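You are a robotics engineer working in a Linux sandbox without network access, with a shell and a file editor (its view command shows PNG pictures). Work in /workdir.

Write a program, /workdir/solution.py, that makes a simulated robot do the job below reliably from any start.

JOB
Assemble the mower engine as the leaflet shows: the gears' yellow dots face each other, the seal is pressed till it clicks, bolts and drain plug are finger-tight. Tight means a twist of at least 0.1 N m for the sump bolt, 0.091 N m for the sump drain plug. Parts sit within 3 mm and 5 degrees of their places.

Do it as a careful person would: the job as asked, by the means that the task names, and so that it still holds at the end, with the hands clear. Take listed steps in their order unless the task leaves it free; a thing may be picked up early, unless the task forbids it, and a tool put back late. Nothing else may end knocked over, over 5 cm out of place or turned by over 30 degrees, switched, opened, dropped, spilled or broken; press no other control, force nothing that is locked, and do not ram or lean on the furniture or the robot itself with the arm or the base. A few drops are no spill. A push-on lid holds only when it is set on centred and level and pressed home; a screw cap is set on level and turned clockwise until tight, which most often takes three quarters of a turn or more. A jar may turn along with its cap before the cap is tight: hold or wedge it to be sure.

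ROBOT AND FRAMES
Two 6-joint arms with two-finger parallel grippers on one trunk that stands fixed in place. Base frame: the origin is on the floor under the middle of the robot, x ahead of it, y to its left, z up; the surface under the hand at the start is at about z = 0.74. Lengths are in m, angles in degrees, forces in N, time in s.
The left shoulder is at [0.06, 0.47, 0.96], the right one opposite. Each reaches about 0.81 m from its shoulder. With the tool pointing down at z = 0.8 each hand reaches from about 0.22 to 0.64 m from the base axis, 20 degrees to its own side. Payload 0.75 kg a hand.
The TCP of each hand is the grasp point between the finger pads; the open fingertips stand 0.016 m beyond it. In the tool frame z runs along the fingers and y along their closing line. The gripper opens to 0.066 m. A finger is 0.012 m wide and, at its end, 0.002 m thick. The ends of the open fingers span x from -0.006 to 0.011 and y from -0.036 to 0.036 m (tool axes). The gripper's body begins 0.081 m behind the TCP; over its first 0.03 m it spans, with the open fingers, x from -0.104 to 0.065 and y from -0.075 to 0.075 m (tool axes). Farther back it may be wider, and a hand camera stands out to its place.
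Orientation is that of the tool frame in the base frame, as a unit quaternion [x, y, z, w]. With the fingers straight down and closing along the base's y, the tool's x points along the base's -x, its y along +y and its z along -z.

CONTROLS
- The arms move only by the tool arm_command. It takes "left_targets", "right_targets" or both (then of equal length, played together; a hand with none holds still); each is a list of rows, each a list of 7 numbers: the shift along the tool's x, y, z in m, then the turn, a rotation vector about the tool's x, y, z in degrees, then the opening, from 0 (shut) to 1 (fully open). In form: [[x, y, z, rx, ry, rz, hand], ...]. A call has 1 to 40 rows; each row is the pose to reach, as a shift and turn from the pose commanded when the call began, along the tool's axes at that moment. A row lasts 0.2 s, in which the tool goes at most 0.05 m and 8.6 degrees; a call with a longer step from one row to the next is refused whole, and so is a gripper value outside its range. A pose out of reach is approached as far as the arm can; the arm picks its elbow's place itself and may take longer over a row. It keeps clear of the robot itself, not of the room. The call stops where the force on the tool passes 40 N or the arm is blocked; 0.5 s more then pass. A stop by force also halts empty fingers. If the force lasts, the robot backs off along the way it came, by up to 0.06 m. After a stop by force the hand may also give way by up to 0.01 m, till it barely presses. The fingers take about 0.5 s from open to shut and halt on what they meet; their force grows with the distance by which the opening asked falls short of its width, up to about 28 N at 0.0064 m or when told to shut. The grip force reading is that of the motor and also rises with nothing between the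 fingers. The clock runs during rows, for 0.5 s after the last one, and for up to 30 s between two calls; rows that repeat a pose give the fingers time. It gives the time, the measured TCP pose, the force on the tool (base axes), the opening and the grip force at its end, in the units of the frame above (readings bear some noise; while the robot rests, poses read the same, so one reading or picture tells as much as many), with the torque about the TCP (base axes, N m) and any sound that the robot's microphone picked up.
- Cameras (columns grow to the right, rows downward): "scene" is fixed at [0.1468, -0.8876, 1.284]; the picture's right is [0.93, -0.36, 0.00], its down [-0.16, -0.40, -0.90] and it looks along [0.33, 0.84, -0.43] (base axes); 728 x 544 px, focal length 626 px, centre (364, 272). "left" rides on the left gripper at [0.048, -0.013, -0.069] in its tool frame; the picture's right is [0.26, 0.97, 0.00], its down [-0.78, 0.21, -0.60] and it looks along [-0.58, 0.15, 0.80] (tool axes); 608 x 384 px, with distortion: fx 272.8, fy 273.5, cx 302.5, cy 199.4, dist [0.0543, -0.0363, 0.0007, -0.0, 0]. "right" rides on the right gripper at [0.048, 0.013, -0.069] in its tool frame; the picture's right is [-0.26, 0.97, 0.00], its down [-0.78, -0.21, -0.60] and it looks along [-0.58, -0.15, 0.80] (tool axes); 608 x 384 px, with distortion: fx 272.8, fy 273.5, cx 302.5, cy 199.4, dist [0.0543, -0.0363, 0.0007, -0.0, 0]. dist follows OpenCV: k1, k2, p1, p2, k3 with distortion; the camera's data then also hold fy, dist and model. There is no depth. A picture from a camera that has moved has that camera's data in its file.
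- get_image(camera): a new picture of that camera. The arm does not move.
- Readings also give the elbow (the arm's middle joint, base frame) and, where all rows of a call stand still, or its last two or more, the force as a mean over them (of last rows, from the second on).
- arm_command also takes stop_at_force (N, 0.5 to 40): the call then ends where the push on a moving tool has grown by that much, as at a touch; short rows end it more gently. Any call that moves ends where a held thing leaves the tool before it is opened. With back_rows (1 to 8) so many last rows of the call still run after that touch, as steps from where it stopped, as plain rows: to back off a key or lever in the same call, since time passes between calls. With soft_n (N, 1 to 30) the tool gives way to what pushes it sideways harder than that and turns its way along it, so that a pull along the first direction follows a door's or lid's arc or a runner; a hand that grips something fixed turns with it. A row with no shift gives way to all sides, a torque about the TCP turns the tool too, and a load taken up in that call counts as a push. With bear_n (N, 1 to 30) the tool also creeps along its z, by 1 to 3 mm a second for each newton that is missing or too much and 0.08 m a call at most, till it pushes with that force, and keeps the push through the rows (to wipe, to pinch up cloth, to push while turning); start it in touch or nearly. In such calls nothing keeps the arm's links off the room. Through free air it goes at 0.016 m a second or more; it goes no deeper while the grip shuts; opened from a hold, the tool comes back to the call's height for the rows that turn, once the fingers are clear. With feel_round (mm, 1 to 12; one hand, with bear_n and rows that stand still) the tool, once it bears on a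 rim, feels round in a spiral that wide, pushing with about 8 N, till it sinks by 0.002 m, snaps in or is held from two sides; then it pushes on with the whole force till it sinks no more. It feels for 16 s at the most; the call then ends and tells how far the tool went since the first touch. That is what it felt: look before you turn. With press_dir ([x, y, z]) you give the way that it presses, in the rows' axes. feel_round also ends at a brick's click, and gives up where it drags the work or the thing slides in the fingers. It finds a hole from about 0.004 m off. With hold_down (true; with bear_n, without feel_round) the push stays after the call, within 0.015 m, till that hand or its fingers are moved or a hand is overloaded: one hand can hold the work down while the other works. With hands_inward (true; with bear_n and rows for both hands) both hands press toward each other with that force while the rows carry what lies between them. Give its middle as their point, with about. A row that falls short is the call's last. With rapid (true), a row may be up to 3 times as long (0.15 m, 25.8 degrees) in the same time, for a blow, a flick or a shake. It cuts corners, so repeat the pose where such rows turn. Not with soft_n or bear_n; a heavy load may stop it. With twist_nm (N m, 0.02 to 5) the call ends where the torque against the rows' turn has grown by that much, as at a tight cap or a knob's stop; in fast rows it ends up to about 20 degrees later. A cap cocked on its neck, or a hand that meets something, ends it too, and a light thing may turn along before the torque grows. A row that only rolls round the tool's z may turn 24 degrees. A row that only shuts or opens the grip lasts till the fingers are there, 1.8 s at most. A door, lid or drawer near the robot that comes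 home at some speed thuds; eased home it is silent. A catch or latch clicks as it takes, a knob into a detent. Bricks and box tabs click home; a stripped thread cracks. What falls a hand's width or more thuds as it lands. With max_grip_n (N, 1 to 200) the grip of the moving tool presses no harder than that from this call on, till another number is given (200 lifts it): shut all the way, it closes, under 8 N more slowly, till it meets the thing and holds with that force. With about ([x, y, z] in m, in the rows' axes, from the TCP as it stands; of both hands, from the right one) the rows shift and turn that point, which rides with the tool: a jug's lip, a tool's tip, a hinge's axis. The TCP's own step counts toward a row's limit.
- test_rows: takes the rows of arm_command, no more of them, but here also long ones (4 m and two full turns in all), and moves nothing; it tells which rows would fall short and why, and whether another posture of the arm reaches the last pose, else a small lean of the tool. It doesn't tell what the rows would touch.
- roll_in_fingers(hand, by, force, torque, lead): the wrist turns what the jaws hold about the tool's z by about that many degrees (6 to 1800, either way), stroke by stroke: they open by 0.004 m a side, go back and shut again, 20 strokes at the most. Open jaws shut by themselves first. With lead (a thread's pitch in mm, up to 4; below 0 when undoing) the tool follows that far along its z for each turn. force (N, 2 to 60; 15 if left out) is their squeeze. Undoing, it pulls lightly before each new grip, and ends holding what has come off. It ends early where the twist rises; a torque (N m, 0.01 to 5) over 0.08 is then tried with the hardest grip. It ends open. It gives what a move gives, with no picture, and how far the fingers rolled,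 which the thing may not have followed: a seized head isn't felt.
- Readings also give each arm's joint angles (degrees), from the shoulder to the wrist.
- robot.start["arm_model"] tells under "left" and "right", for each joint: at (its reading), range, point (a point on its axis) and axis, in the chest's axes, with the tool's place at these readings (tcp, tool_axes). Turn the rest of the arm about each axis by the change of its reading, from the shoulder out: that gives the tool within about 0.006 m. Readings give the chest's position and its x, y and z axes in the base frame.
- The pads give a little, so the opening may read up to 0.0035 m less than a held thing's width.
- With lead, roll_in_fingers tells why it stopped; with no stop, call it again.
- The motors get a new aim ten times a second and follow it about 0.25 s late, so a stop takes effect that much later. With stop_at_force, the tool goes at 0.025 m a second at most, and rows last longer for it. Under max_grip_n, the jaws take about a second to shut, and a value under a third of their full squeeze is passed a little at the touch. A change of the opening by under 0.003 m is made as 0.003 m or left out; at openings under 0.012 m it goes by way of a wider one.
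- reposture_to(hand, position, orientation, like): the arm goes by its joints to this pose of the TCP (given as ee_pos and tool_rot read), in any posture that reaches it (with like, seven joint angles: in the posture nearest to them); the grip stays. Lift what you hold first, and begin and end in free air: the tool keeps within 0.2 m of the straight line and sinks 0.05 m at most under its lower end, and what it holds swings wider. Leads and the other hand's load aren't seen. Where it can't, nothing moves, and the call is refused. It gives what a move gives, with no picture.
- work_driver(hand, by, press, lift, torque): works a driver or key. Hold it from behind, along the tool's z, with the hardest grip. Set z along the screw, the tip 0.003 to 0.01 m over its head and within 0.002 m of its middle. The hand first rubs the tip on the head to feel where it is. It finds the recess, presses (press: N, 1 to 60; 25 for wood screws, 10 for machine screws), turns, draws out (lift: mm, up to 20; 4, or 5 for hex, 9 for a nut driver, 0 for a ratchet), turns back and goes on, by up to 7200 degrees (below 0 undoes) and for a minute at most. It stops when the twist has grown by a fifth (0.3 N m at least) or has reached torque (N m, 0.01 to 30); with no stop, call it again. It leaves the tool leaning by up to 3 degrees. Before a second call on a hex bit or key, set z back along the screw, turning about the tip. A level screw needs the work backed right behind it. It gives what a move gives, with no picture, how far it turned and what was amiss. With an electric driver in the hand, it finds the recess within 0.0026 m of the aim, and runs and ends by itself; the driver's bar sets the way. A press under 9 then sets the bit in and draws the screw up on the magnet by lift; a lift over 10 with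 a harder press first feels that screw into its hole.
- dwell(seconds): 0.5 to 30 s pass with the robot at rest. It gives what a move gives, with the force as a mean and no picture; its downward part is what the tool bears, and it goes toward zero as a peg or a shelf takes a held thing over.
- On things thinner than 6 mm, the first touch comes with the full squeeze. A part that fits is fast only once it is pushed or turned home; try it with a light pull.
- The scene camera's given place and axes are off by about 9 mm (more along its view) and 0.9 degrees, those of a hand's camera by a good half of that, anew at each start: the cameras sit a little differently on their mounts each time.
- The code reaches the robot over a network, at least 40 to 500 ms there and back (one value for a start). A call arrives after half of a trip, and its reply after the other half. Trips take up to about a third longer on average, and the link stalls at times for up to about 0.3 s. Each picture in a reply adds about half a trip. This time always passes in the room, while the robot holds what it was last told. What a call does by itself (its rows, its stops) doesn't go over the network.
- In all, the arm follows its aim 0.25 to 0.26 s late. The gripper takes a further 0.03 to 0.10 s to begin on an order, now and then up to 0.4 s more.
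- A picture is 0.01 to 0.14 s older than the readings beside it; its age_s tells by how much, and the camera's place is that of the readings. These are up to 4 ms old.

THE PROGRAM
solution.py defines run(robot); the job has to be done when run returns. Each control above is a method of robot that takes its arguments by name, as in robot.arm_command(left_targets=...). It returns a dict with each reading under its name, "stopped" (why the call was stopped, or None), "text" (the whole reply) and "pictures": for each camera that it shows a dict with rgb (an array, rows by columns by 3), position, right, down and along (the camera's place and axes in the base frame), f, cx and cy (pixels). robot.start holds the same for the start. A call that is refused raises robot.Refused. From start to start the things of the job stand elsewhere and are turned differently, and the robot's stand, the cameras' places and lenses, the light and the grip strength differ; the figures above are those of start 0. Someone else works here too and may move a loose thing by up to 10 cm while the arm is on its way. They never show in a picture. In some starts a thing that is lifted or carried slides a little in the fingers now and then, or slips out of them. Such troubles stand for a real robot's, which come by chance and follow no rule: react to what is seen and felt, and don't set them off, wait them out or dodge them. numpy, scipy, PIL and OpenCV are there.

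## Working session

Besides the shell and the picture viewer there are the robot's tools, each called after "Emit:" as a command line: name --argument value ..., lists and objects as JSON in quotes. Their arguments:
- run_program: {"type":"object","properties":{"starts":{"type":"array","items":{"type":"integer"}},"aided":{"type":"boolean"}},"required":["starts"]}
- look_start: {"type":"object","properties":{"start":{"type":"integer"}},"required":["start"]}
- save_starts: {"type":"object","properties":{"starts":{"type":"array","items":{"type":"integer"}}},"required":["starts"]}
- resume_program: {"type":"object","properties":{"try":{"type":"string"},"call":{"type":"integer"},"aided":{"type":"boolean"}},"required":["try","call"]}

Start 0 reads:
t: 0.0
left_ee_pos: [0.2878, -0.0105, 1.0149]
left_tool_rot: [0.003, 1.0, 0.009, -0.003]
left_contact_force: [-0.8, 1.4, -0.2]
left_wrist_torque: [-0.05, 0.0, 0.02]
left_gripper_width: 0.0659
left_finger_force: 0.0
left_joint angles: [64.7, 41.6, 0.0, 34.9, 0.0, 104.6, 64.3]
left_elbow: [0.1641, 0.25, 1.1451]
right_ee_pos: [0.3568, -0.3529, 1.1009]
right_tool_rot: [-0.001, 1.0, -0.003, -0.006]
right_contact_force: [0.8, -0.1, 0.8]
right_wrist_torque: [0.03, 0.04, 0.01]
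right_gripper_width: 0.0659
right_finger_force: 0.0
right_joint angles: [21.5, -6.8, 0.0, 90.0, 0.0, 97.6, 21.4]
right_elbow: [0.082, -0.4609, 1.2649]
chest position: [0.0, -0.0, 0.9601]
chest axes: [[1.0, 0.0, 0.0], [0.0, 1.0, 0.0], [0.0, 0.0, 1.0]]
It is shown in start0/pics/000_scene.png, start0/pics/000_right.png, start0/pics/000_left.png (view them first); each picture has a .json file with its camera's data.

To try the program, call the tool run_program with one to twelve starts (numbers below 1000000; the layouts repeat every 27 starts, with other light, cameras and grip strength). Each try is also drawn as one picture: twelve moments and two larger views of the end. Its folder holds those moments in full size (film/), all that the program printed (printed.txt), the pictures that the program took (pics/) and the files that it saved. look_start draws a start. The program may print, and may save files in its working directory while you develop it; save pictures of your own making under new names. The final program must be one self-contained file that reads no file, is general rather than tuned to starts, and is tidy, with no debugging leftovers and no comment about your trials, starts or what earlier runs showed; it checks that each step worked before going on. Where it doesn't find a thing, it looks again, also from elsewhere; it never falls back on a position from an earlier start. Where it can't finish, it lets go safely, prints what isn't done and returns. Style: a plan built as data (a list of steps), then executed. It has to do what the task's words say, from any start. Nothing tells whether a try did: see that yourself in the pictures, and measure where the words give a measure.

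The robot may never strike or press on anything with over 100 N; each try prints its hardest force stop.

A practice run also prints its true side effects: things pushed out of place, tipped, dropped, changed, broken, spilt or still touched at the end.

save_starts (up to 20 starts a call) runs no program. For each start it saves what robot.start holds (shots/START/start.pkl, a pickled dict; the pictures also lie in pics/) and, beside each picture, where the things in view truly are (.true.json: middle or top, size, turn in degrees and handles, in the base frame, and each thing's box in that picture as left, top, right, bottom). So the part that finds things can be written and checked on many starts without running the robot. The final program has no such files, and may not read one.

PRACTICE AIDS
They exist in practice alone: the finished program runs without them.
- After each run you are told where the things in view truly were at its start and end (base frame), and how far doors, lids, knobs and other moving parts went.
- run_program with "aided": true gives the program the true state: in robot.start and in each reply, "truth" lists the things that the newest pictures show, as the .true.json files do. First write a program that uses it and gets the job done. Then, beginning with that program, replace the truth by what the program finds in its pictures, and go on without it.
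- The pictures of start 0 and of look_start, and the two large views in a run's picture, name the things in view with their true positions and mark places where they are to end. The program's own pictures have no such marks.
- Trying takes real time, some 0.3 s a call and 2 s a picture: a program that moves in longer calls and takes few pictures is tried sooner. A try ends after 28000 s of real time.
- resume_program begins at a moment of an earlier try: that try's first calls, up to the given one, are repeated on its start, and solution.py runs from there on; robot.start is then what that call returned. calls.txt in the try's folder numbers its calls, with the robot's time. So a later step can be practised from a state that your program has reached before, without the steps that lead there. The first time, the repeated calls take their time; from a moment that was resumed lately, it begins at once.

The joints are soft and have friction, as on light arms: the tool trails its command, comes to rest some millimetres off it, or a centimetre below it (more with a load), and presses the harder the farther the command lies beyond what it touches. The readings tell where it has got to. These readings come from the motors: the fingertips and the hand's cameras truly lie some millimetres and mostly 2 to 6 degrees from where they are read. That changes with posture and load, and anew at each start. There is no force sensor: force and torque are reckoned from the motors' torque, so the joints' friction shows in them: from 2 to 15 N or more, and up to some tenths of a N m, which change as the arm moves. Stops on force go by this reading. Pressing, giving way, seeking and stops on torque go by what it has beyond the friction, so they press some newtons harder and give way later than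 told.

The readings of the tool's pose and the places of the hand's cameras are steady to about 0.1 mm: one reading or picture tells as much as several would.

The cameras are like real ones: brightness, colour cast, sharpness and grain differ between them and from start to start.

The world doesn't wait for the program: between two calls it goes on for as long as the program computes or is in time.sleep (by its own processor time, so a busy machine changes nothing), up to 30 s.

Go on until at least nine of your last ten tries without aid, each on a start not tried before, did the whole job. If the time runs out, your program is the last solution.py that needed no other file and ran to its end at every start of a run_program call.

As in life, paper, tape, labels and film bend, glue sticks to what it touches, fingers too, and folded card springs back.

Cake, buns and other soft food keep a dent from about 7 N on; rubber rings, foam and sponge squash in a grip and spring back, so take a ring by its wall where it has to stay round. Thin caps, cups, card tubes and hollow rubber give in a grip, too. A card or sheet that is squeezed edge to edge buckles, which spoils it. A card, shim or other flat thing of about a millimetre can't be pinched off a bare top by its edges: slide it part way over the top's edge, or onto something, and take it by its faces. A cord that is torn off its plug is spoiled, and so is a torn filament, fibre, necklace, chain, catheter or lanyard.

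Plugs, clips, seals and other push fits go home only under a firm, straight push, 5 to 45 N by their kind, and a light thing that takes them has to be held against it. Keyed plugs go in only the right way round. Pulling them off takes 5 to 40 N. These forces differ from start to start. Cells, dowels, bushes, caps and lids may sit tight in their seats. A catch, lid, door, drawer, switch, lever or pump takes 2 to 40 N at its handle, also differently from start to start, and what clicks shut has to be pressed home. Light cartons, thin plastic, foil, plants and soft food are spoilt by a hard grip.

```bash
cd /workdir; ls -laR . | head -50; cat start0/pics/*.json
```

```text
.:
total 16
drwxr-xr-x  4 agent agent 4096 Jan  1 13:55 .
drwxr-xr-x 22 root  root  4096 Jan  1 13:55 ..
drwxr-xr-x  2 agent agent 4096 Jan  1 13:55 pics
drwxr-xr-x  3 agent agent 4096 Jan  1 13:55 start0

./pics:
total 8
drwxr-xr-x 2 agent agent 4096 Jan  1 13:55 .
drwxr-xr-x 4 agent agent 4096 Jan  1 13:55 ..

./start0:
total 12
drwxr-xr-x 3 agent agent 4096 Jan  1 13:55 .
drwxr-xr-x 4 agent agent 4096 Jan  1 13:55 ..
drwxr-xr-x 2 agent agent 4096 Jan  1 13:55 pics

./start0/pics:
total 1304
drwxr-xr-x 2 agent agent   4096 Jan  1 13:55 .
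drwxr-xr-x 3 agent agent   4096 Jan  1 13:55 ..
-rw-r--r-- 1 agent agent    274 Jan  1  1970 000_left.json
-rw-r--r-- 1 agent agent 351981 Jan  1  1970 000_left.png
-rw-r--r-- 1 agent agent    275 Jan  1  1970 000_right.json
-rw-r--r-- 1 agent agent 347061 Jan  1  1970 000_right.png
-rw-r--r-- 1 agent agent    198 Jan  1  1970 000_scene.json
-rw-r--r-- 1 agent agent 613365 Jan  1  1970 000_scene.png
{"position": [0.2407, -0.0235, 1.0856], "right": [-0.251, 0.9678, 0.0188], "down": [0.7817, 0.1911, 0.5936], "along": [0.5709, 0.1637, -0.8045], "f": 272.8, "cx": 302.5, "cy": 199.4, "fy": 273.5, "dist": [0.0543, -0.0363, 0.0007, -0.0, 0], "model": "radial", "age_s": 0.028}{"position": [0.3097, -0.3411, 1.1719], "right": [0.2546, 0.967, -0.0082], "down": [0.7834, -0.2013, 0.588], "along": [0.5669, -0.1562, -0.8088], "f": 272.8, "cx": 302.5, "cy": 199.4, "fy": 273.5, "dist": [0.0543, -0.0363, 0.0007, -0.0, 0], "model": "radial", "age_s": 0.041}{"position": [0.1468, -0.8876, 1.284], "right": [0.9312, -0.3644, 0.0], "down": [-0.1584, -0.4048, -0.9006], "along": [0.3282, 0.8387, -0.4346], "f": 626.2, "cx": 364.0, "cy": 272.0, "age_s": 0.029}
```

View /workdir/start0/pics/000_scene.png

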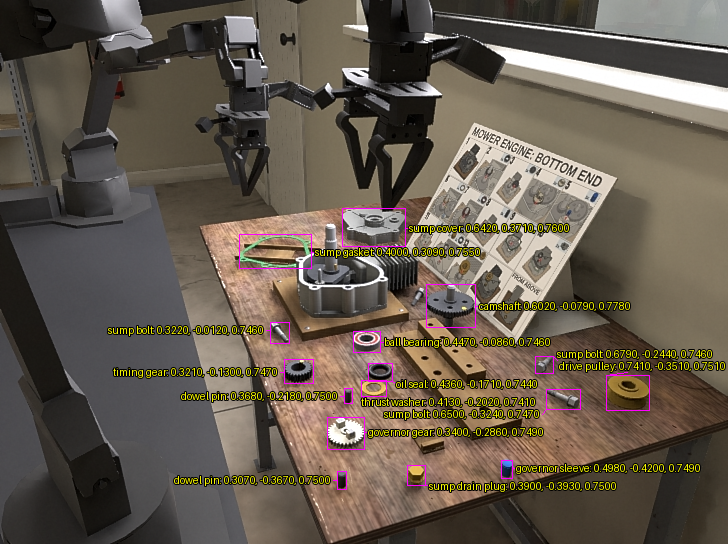

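View /workdir/start0/pics/000_right.png

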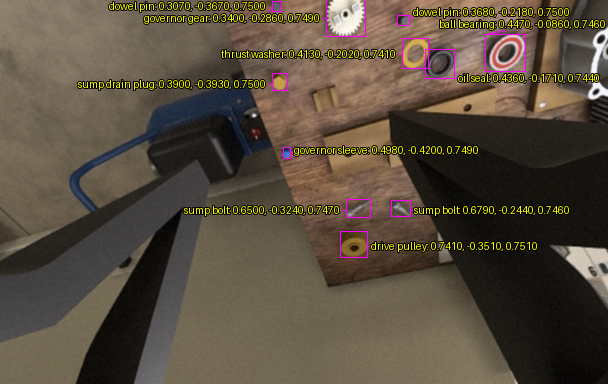

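View /workdir/start0/pics/000_left.png

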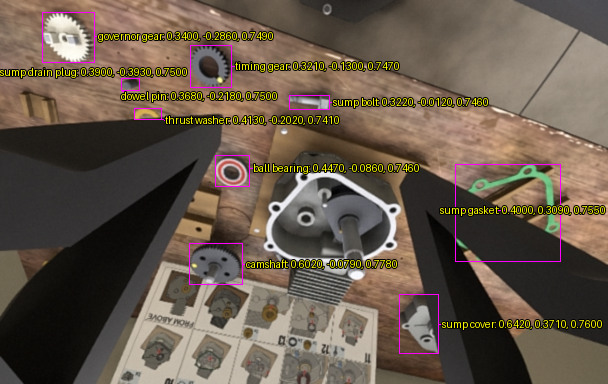

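Emit:
save_starts --starts '[0,1,2,3,4,5,6,7,8,9,10,11,12,13,14,15,16,17,18,19]'

```text
shots/0: start.pkl, pics/000_scene.true.json, pics/000_right.true.json, pics/000_left.true.json
shots/1: start.pkl, pics/000_scene.true.json, pics/000_right.true.json, pics/000_left.true.json
shots/2: start.pkl, pics/000_scene.true.json, pics/000_right.true.json, pics/000_left.true.json
shots/3: start.pkl, pics/000_scene.true.json, pics/000_right.true.json, pics/000_left.true.json
shots/4: start.pkl, pics/000_scene.true.json, pics/000_right.true.json, pics/000_left.true.json
shots/5: start.pkl, pics/000_scene.true.json, pics/000_right.true.json, pics/000_left.true.json
shots/6: start.pkl, pics/000_scene.true.json, pics/000_right.true.json, pics/000_left.true.json
shots/7: start.pkl, pics/000_scene.true.json, pics/000_right.true.json, pics/000_left.true.json
shots/8: start.pkl, pics/000_scene.true.json, pics/000_right.true.json, pics/000_left.true.json
shots/9: start.pkl, pics/000_scene.true.json, pics/000_right.true.json, pics/000_left.true.json
shots/10: start.pkl, pics/000_scene.true.json, pics/000_right.true.json, pics/000_left.true.json
shots/11: start.pkl, pics/000_scene.true.json, pics/000_right.true.json, pics/000_left.true.json
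shots/12: start.pkl, pics/000_scene.true.json, pics/000_right.true.json, pics/000_left.true.json
shots/13: start.pkl, pics/000_scene.true.json, pics/000_right.true.json, pics/000_left.true.json
shots/14: start.pkl, pics/000_scene.true.json, pics/000_right.true.json, pics/000_left.true.json
shots/15: start.pkl, pics/000_scene.true.json, pics/000_right.true.json, pics/000_left.true.json
shots/16: start.pkl, pics/000_scene.true.json, pics/000_right.true.json, pics/000_left.true.json
shots/17: start.pkl, pics/000_scene.true.json, pics/000_right.true.json, pics/000_left.true.json
shots/18: start.pkl, pics/000_scene.true.json, pics/000_right.true.json, pics/000_left.true.json
shots/19: start.pkl, pics/000_scene.true.json, pics/000_right.true.json, pics/000_left.true.json
```

```bash
nproc; free -g; python3 -V; python3 -c "import cv2, scipy, numpy, PIL; print(cv2.__version__, scipy.__version__, numpy.__version__, PIL.__version__)"; pip list 2>/dev/null
```

```text
2
               total        used        free      shared  buff/cache   available
Mem:               3           0           3           0           0           3
Swap:              0           0           0
Python 3.13.15
4.12.0 1.16.1 2.3.5 12.3.0
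```

```bash
cd /workdir; ls -R shots/0; cat shots/0/pics/000_scene.true.json; echo; cat shots/0/pics/000_left.true.json; python3 -c "
import pickle
d=pickle.load(open('shots/0/start.pkl','rb'))
for k,v in d.items():
    if k=='pictures':
        for c,p in v.items(): print(c,{a:(b if a!='rgb' else b.shape) for a,b in p.items()})
    else: print(k,':',v)
"
```

```text
shots/0:
pics
start.pkl

shots/0/pics:
000_left.json
000_left.png
000_left.true.json
000_right.json
000_right.png
000_right.true.json
000_scene.json
000_scene.png
000_scene.true.json
{"time_s": 0.0, "things": [{"name": "timing gear", "centre": [0.321, -0.13, 0.747], "size": [0.038, 0.038, 0.014], "yaw": 56.0, "tilt": 0, "foot_top_z": [0.74, 0.754], "box": [284, 359, 313, 383]}, {"name": "camshaft", "centre": [0.602, -0.079, 0.778], "size": [0.077, 0.077, 0.076], "yaw": 105.0, "tilt": 0, "foot_top_z": [0.74, 0.816], "box": [426, 284, 475, 327]}, {"name": "governor gear", "centre": [0.34, -0.286, 0.749], "size": [0.043, 0.043, 0.019], "yaw": 101.0, "tilt": 0, "foot_top_z": [0.74, 0.759], "box": [327, 417, 364, 449]}, {"name": "governor sleeve", "centre": [0.498, -0.42, 0.749], "size": [0.012, 0.012, 0.018], "yaw": 20.0, "tilt": 0, "foot_top_z": [0.74, 0.758], "box": [501, 460, 512, 478]}, {"name": "thrust washer", "centre": [0.413, -0.202, 0.741], "size": [0.035, 0.035, 0.002], "yaw": 61.0, "tilt": 0, "foot_top_z": [0.74, 0.742], "box": [361, 380, 386, 396]}, {"name": "ball bearing", "centre": [0.447, -0.086, 0.746], "size": [0.042, 0.042, 0.012], "yaw": 23.0, "tilt": 0, "foot_top_z": [0.74, 0.752], "box": [353, 331, 380, 352]}, {"name": "dowel pin", "centre": [0.307, -0.367, 0.75], "size": [0.01, 0.01, 0.02], "yaw": 51.0, "tilt": 0, "foot_top_z": [0.74, 0.76], "box": [337, 471, 346, 489]}, {"name": "dowel pin",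 "centre": [0.368, -0.218, 0.75], "size": [0.01, 0.01, 0.02], "yaw": 77.0, "tilt": 0, "foot_top_z": [0.74, 0.76], "box": [344, 388, 352, 403]}, {"name": "sump gasket", "centre": [0.4, 0.309, 0.755], "size": [0.177, 0.149, 0.002], "yaw": -119.0, "tilt": 0, "foot_top_z": [0.754, 0.755], "box": [239, 234, 311, 268]}, {"name": "sump cover", "centre": [0.642, 0.371, 0.76], "size": [0.177, 0.149, 0.041], "yaw": 68.0, "tilt": 0, "foot_top_z": [0.74, 0.781], "box": [342, 208, 405, 246]}, {"name": "drive pulley", "centre": [0.741, -0.351, 0.751], "size": [0.052, 0.052, 0.023], "yaw": -69.0, "tilt": 0, "foot_top_z": [0.74, 0.763], "box": [606, 375, 649, 410]}, {"name": "oil seal", "centre": [0.436, -0.171, 0.744], "size": [0.035, 0.035, 0.008], "yaw": 70.0, "tilt": 0, "foot_top_z": [0.74, 0.748], "box": [368, 363, 392, 381]}, {"name": "sump drain plug", "centre": [0.39, -0.393, 0.75], "size": [0.021, 0.021, 0.02], "yaw": 127.0, "tilt": 0, "foot_top_z": [0.74, 0.76], "box": [407, 465, 425, 485]}, {"name": "sump bolt", "centre": [0.679, -0.244, 0.746], "size": [0.017, 0.017, 0.049], "yaw": -24.0, "tilt": 82, "foot_top_z": [0.733, 0.76], "box": [535, 356, 553, 373]}, {"name": "sump bolt", "centre": [0.322, -0.012, 0.746], "size": [0.017, 0.017, 0.049], "yaw": -134.0, "tilt": 82, "foot_top_z": [0.733, 0.76], "box": [270, 322, 289, 343]}, {"name": "sump bolt", "centre": [0.65, -0.324, 0.747], "size": [0.017, 0.017, 0.049], "yaw": 106.0, "tilt": 82, "foot_top_z": [0.735, 0.758], "box": [546, 389, 580, 409]}]}
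{"time_s": 0.0, "things": [{"name": "timing gear", "centre": [0.321, -0.13, 0.747], "size": [0.038, 0.038, 0.014], "yaw": 56.0, "tilt": 0, "foot_top_z": [0.74, 0.754], "box": [190, 45, 231, 87]}, {"name": "camshaft", "centre": [0.602, -0.079, 0.778], "size": [0.077, 0.077, 0.076], "yaw": 105.0, "tilt": 0, "foot_top_z": [0.74, 0.816], "box": [189, 243, 242, 284]}, {"name": "governor gear", "centre": [0.34, -0.286, 0.749], "size": [0.043, 0.043, 0.019], "yaw": 101.0, "tilt": 0, "foot_top_z": [0.74, 0.759], "box": [42, 12, 94, 62]}, {"name": "governor sleeve", "centre": [0.498, -0.42, 0.749], "size": [0.012, 0.012, 0.018], "yaw": 20.0, "tilt": 0, "foot_top_z": [0.74, 0.758]}, {"name": "thrust washer", "centre": [0.413, -0.202, 0.741], "size": [0.035, 0.035, 0.002], "yaw": 61.0, "tilt": 0, "foot_top_z": [0.74, 0.742], "box": [134, 108, 161, 119]}, {"name": "ball bearing", "centre": [0.447, -0.086, 0.746], "size": [0.042, 0.042, 0.012], "yaw": 23.0, "tilt": 0, "foot_top_z": [0.74, 0.752], "box": [215, 155, 249, 186]}, {"name": "dowel pin", "centre": [0.307, -0.367, 0.75], "size": [0.01, 0.01, 0.02], "yaw": 51.0, "tilt": 0, "foot_top_z": [0.74, 0.76]}, {"name": "dowel pin", "centre": [0.368, -0.218, 0.75], "size": [0.01, 0.01, 0.02], "yaw": 77.0, "tilt": 0, "foot_top_z": [0.74, 0.76], "box": [121, 78, 139, 90]}, {"name": "sump gasket", "centre": [0.4, 0.309, 0.755], "size": [0.177, 0.149, 0.002], "yaw": -119.0, "tilt": 0, "foot_top_z": [0.754, 0.755], "box": [455, 164, 560, 261]}, {"name": "sump cover", "centre": [0.642, 0.371, 0.76], "size": [0.177, 0.149, 0.041], "yaw": 68.0, "tilt": 0, "foot_top_z": [0.74, 0.781], "box": [399, 294, 438, 353]}, {"name": "drive pulley", "centre": [0.741, -0.351, 0.751], "size": [0.052, 0.052, 0.023], "yaw": -69.0, "tilt": 0, "foot_top_z": [0.74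, 0.763]}, {"name": "oil seal", "centre": [0.436, -0.171, 0.744], "size": [0.035, 0.035, 0.008], "yaw": 70.0, "tilt": 0, "foot_top_z": [0.74, 0.748]}, {"name": "sump drain plug", "centre": [0.39, -0.393, 0.75], "size": [0.021, 0.021, 0.02], "yaw": 127.0, "tilt": 0, "foot_top_z": [0.74, 0.76], "box": [-20, 49, -7, 69]}, {"name": "sump bolt", "centre": [0.679, -0.244, 0.746], "size": [0.017, 0.017, 0.049], "yaw": -24.0, "tilt": 82, "foot_top_z": [0.733, 0.76]}, {"name": "sump bolt", "centre": [0.322, -0.012, 0.746], "size": [0.017, 0.017, 0.049], "yaw": -134.0, "tilt": 82, "foot_top_z": [0.733, 0.76], "box": [289, 95, 329, 109]}, {"name": "sump bolt", "centre": [0.65, -0.324, 0.747], "size": [0.017, 0.017, 0.049], "yaw": 106.0, "tilt": 82, "foot_top_z": [0.735, 0.758]}]}stopped : None
text : t: 0.0
left_ee_pos: [0.2878, -0.0105, 1.0149]
left_tool_rot: [0.003, 1.0, 0.009, -0.003]
left_contact_force: [-0.8, 1.4, -0.2]
left_wrist_torque: [-0.05, 0.0, 0.02]
left_gripper_width: 0.0659
left_finger_force: 0.0
left_joint angles: [64.7, 41.6, 0.0, 34.9, 0.0, 104.6, 64.3]
left_elbow: [0.1641, 0.25, 1.1451]
right_ee_pos: [0.3568, -0.3529, 1.1009]
right_tool_rot: [-0.001, 1.0, -0.003, -0.006]
right_contact_force: [0.8, -0.1, 0.8]
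right_wrist_torque: [0.03, 0.04, 0.01]
right_gripper_width: 0.0659
right_finger_force: 0.0
right_joint angles: [21.5, -6.8, 0.0, 90.0, 0.0, 97.6, 21.4]
right_elbow: [0.082, -0.4609, 1.2649]
chest position: [0.0, -0.0, 0.9601]
chest axes: [[1.0, 0.0, 0.0], [0.0, 1.0, 0.0], [0.0, 0.0, 1.0]]
t : 0.0
left_ee_pos : [0.2878, -0.0105, 1.0149]
left_tool_rot : [0.003, 1.0, 0.009, -0.003]
left_contact_force : [-0.8, 1.4, -0.2]
left_wrist_torque : [-0.05, 0.0, 0.02]
left_gripper_width : 0.0659
left_finger_force : 0.0
left_joint angles : [64.7, 41.6, 0.0, 34.9, 0.0, 104.6, 64.3]
left_elbow : [0.1641, 0.25, 1.1451]
right_ee_pos : [0.3568, -0.3529, 1.1009]
right_tool_rot : [-0.001, 1.0, -0.003, -0.006]
right_contact_force : [0.8, -0.1, 0.8]
right_wrist_torque : [0.03, 0.04, 0.01]
right_gripper_width : 0.0659
right_finger_force : 0.0
right_joint angles : [21.5, -6.8, 0.0, 90.0, 0.0, 97.6, 21.4]
right_elbow : [0.082, -0.4609, 1.2649]
chest position : [0.0, -0.0, 0.9601]
chest axes : [[1.0, 0.0, 0.0], [0.0, 1.0, 0.0], [0.0, 0.0, 1.0]]
scene {'position': array([ 0.1468, -0.8876,  1.284 ]), 'right': array([ 0.9312, -0.3644,  0.    ]), 'down': array([-0.1584, -0.4048, -0.9006]), 'along': array([ 0.3282,  0.8387, -0.4346]), 'f': 626.2, 'cx': 364.0, 'cy': 272.0, 'age_s': 0.029, 'rgb': (544, 728, 3)}
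right {'position': array([ 0.3097, -0.3411,  1.1719]), 'right': array([ 0.2546,  0.967 , -0.0082]), 'down': array([ 0.7834, -0.2013,  0.588 ]), 'along': array([ 0.5669, -0.1562, -0.8088]), 'f': 272.8, 'cx': 302.5, 'cy': 199.4, 'fy': 273.5, 'dist': array([ 0.0543, -0.0363,  0.0007, -0.    ,  0.    ]), 'model': 'radial', 'age_s': 0.041, 'rgb': (384, 608, 3)}
left {'position': array([ 0.2407, -0.0235,  1.0856]), 'right': array([-0.251 ,  0.9678,  0.0188]), 'down': array([0.7817, 0.1911, 0.5936]), 'along': array([ 0.5709,  0.1637, -0.8045]), 'f': 272.8, 'cx': 302.5, 'cy': 199.4, 'fy': 273.5, 'dist': array([ 0.0543, -0.0363,  0.0007, -0.    ,  0.    ]), 'model': 'radial', 'age_s': 0.028, 'rgb': (384, 608, 3)}
arm_model : {'left': {'at': [64.66, 41.61, 0.0, 34.93, -0.01, 104.55, 64.34], 'range': [[-175.0, 175.0], [-104.0, 70.0], [0.0, 0.0], [2.0, 178.0], [-175.0, 175.0], [-105.0, 126.0], [-175.0, 175.0]], 'point': [[0.06, 0.47, -0.0481], [0.06, 0.47, 0.0], [0.06, 0.47, 0.0], [0.1643, 0.2497, 0.1848], [0.2476, 0.0739, 0.2313], [0.2892, -0.014, 0.2546], [0.2884, -0.0122, 0.1499]], 'axis': [[0.0, 0.0, -1.0], [0.9038, 0.428, 0.0], [0.0, 0.0, 0.0], [0.9038, 0.428, 0.0], [-0.4162, 0.8789, -0.2328], [0.9038, 0.428, 0.0002], [0.0079, -0.0173, 0.9998]], 'slides': [False, False, False, False, False, False, False], 'tcp': [0.2877, -0.0105, 0.0549], 'tool_axes': [[-1.0, 0.0047, 0.0072], [0.0049, 0.9998, 0.0173], [-0.0071, 0.0173, -0.9998]]}, 'right': {'at': [21.55, -6.82, 0.0, 89.98, -0.02, 97.6, 21.4], 'range': [[-175.0, 175.0], [-104.0, 70.0], [0.0, 0.0], [2.0, 178.0], [-175.0, 175.0], [-105.0, 126.0], [-175.0, 175.0]], 'point': [[0.06, -0.47, -0.048], [0.06, -0.47, 0.0], [0.06, -0.47, 0.0], [0.0819, -0.4614, 0.3049], [0.2666, -0.3884, 0.3288], [0.3589, -0.352, 0.3407], [0.3576, -0.3525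, 0.236]], 'axis': [[0.0, 0.0, 1.0], [-0.3672, 0.9301, 0.0], [0.0, 0.0, 0.0], [-0.3672, 0.9301, 0.0], [0.9235, 0.3646, 0.1191], [-0.3672, 0.9301, -0.0004], [-0.0122, -0.0052, -0.9999]], 'slides': [False, False, False, False, False, False, False], 'tcp': [0.3566, -0.353, 0.141], 'tool_axes': [[-0.9999, -0.0017, 0.0114], [-0.0017, 1.0, -0.0052], [-0.0114, -0.0052, -0.9999]]}}
```

Emit:
save_starts --starts '[20,21,22,23,24,25,26]'

```text
shots/20: start.pkl, pics/000_scene.true.json, pics/000_right.true.json, pics/000_left.true.json
shots/21: start.pkl, pics/000_scene.true.json, pics/000_right.true.json, pics/000_left.true.json
shots/22: start.pkl, pics/000_scene.true.json, pics/000_right.true.json, pics/000_left.true.json
shots/23: start.pkl, pics/000_scene.true.json, pics/000_right.true.json, pics/000_left.true.json
shots/24: start.pkl, pics/000_scene.true.json, pics/000_right.true.json, pics/000_left.true.json
shots/25: start.pkl, pics/000_scene.true.json, pics/000_right.true.json, pics/000_left.true.json
shots/26: start.pkl, pics/000_scene.true.json, pics/000_right.true.json, pics/000_left.true.json
```

```bash
cd /workdir; mkdir -p v; python3 -c "
from PIL import Image
im=Image.open('shots/0/pics/000_scene.png'); 
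im.crop((390,110,630,350)).resize((1200,1200),Image.LANCZOS).save('v/leaf0.png')
im.crop((200,190,700,520)).resize((1500,990),Image.LANCZOS).save('v/tab0.png')
W=Image.new('RGB',(728*3,544*3))
for i in range(9):
    W.paste(Image.open(f'shots/{i+1}/pics/000_scene.png'),((i%3)*728,(i//3)*544))
W.save('v/m1.png')
"
```

```text
(no output)
```

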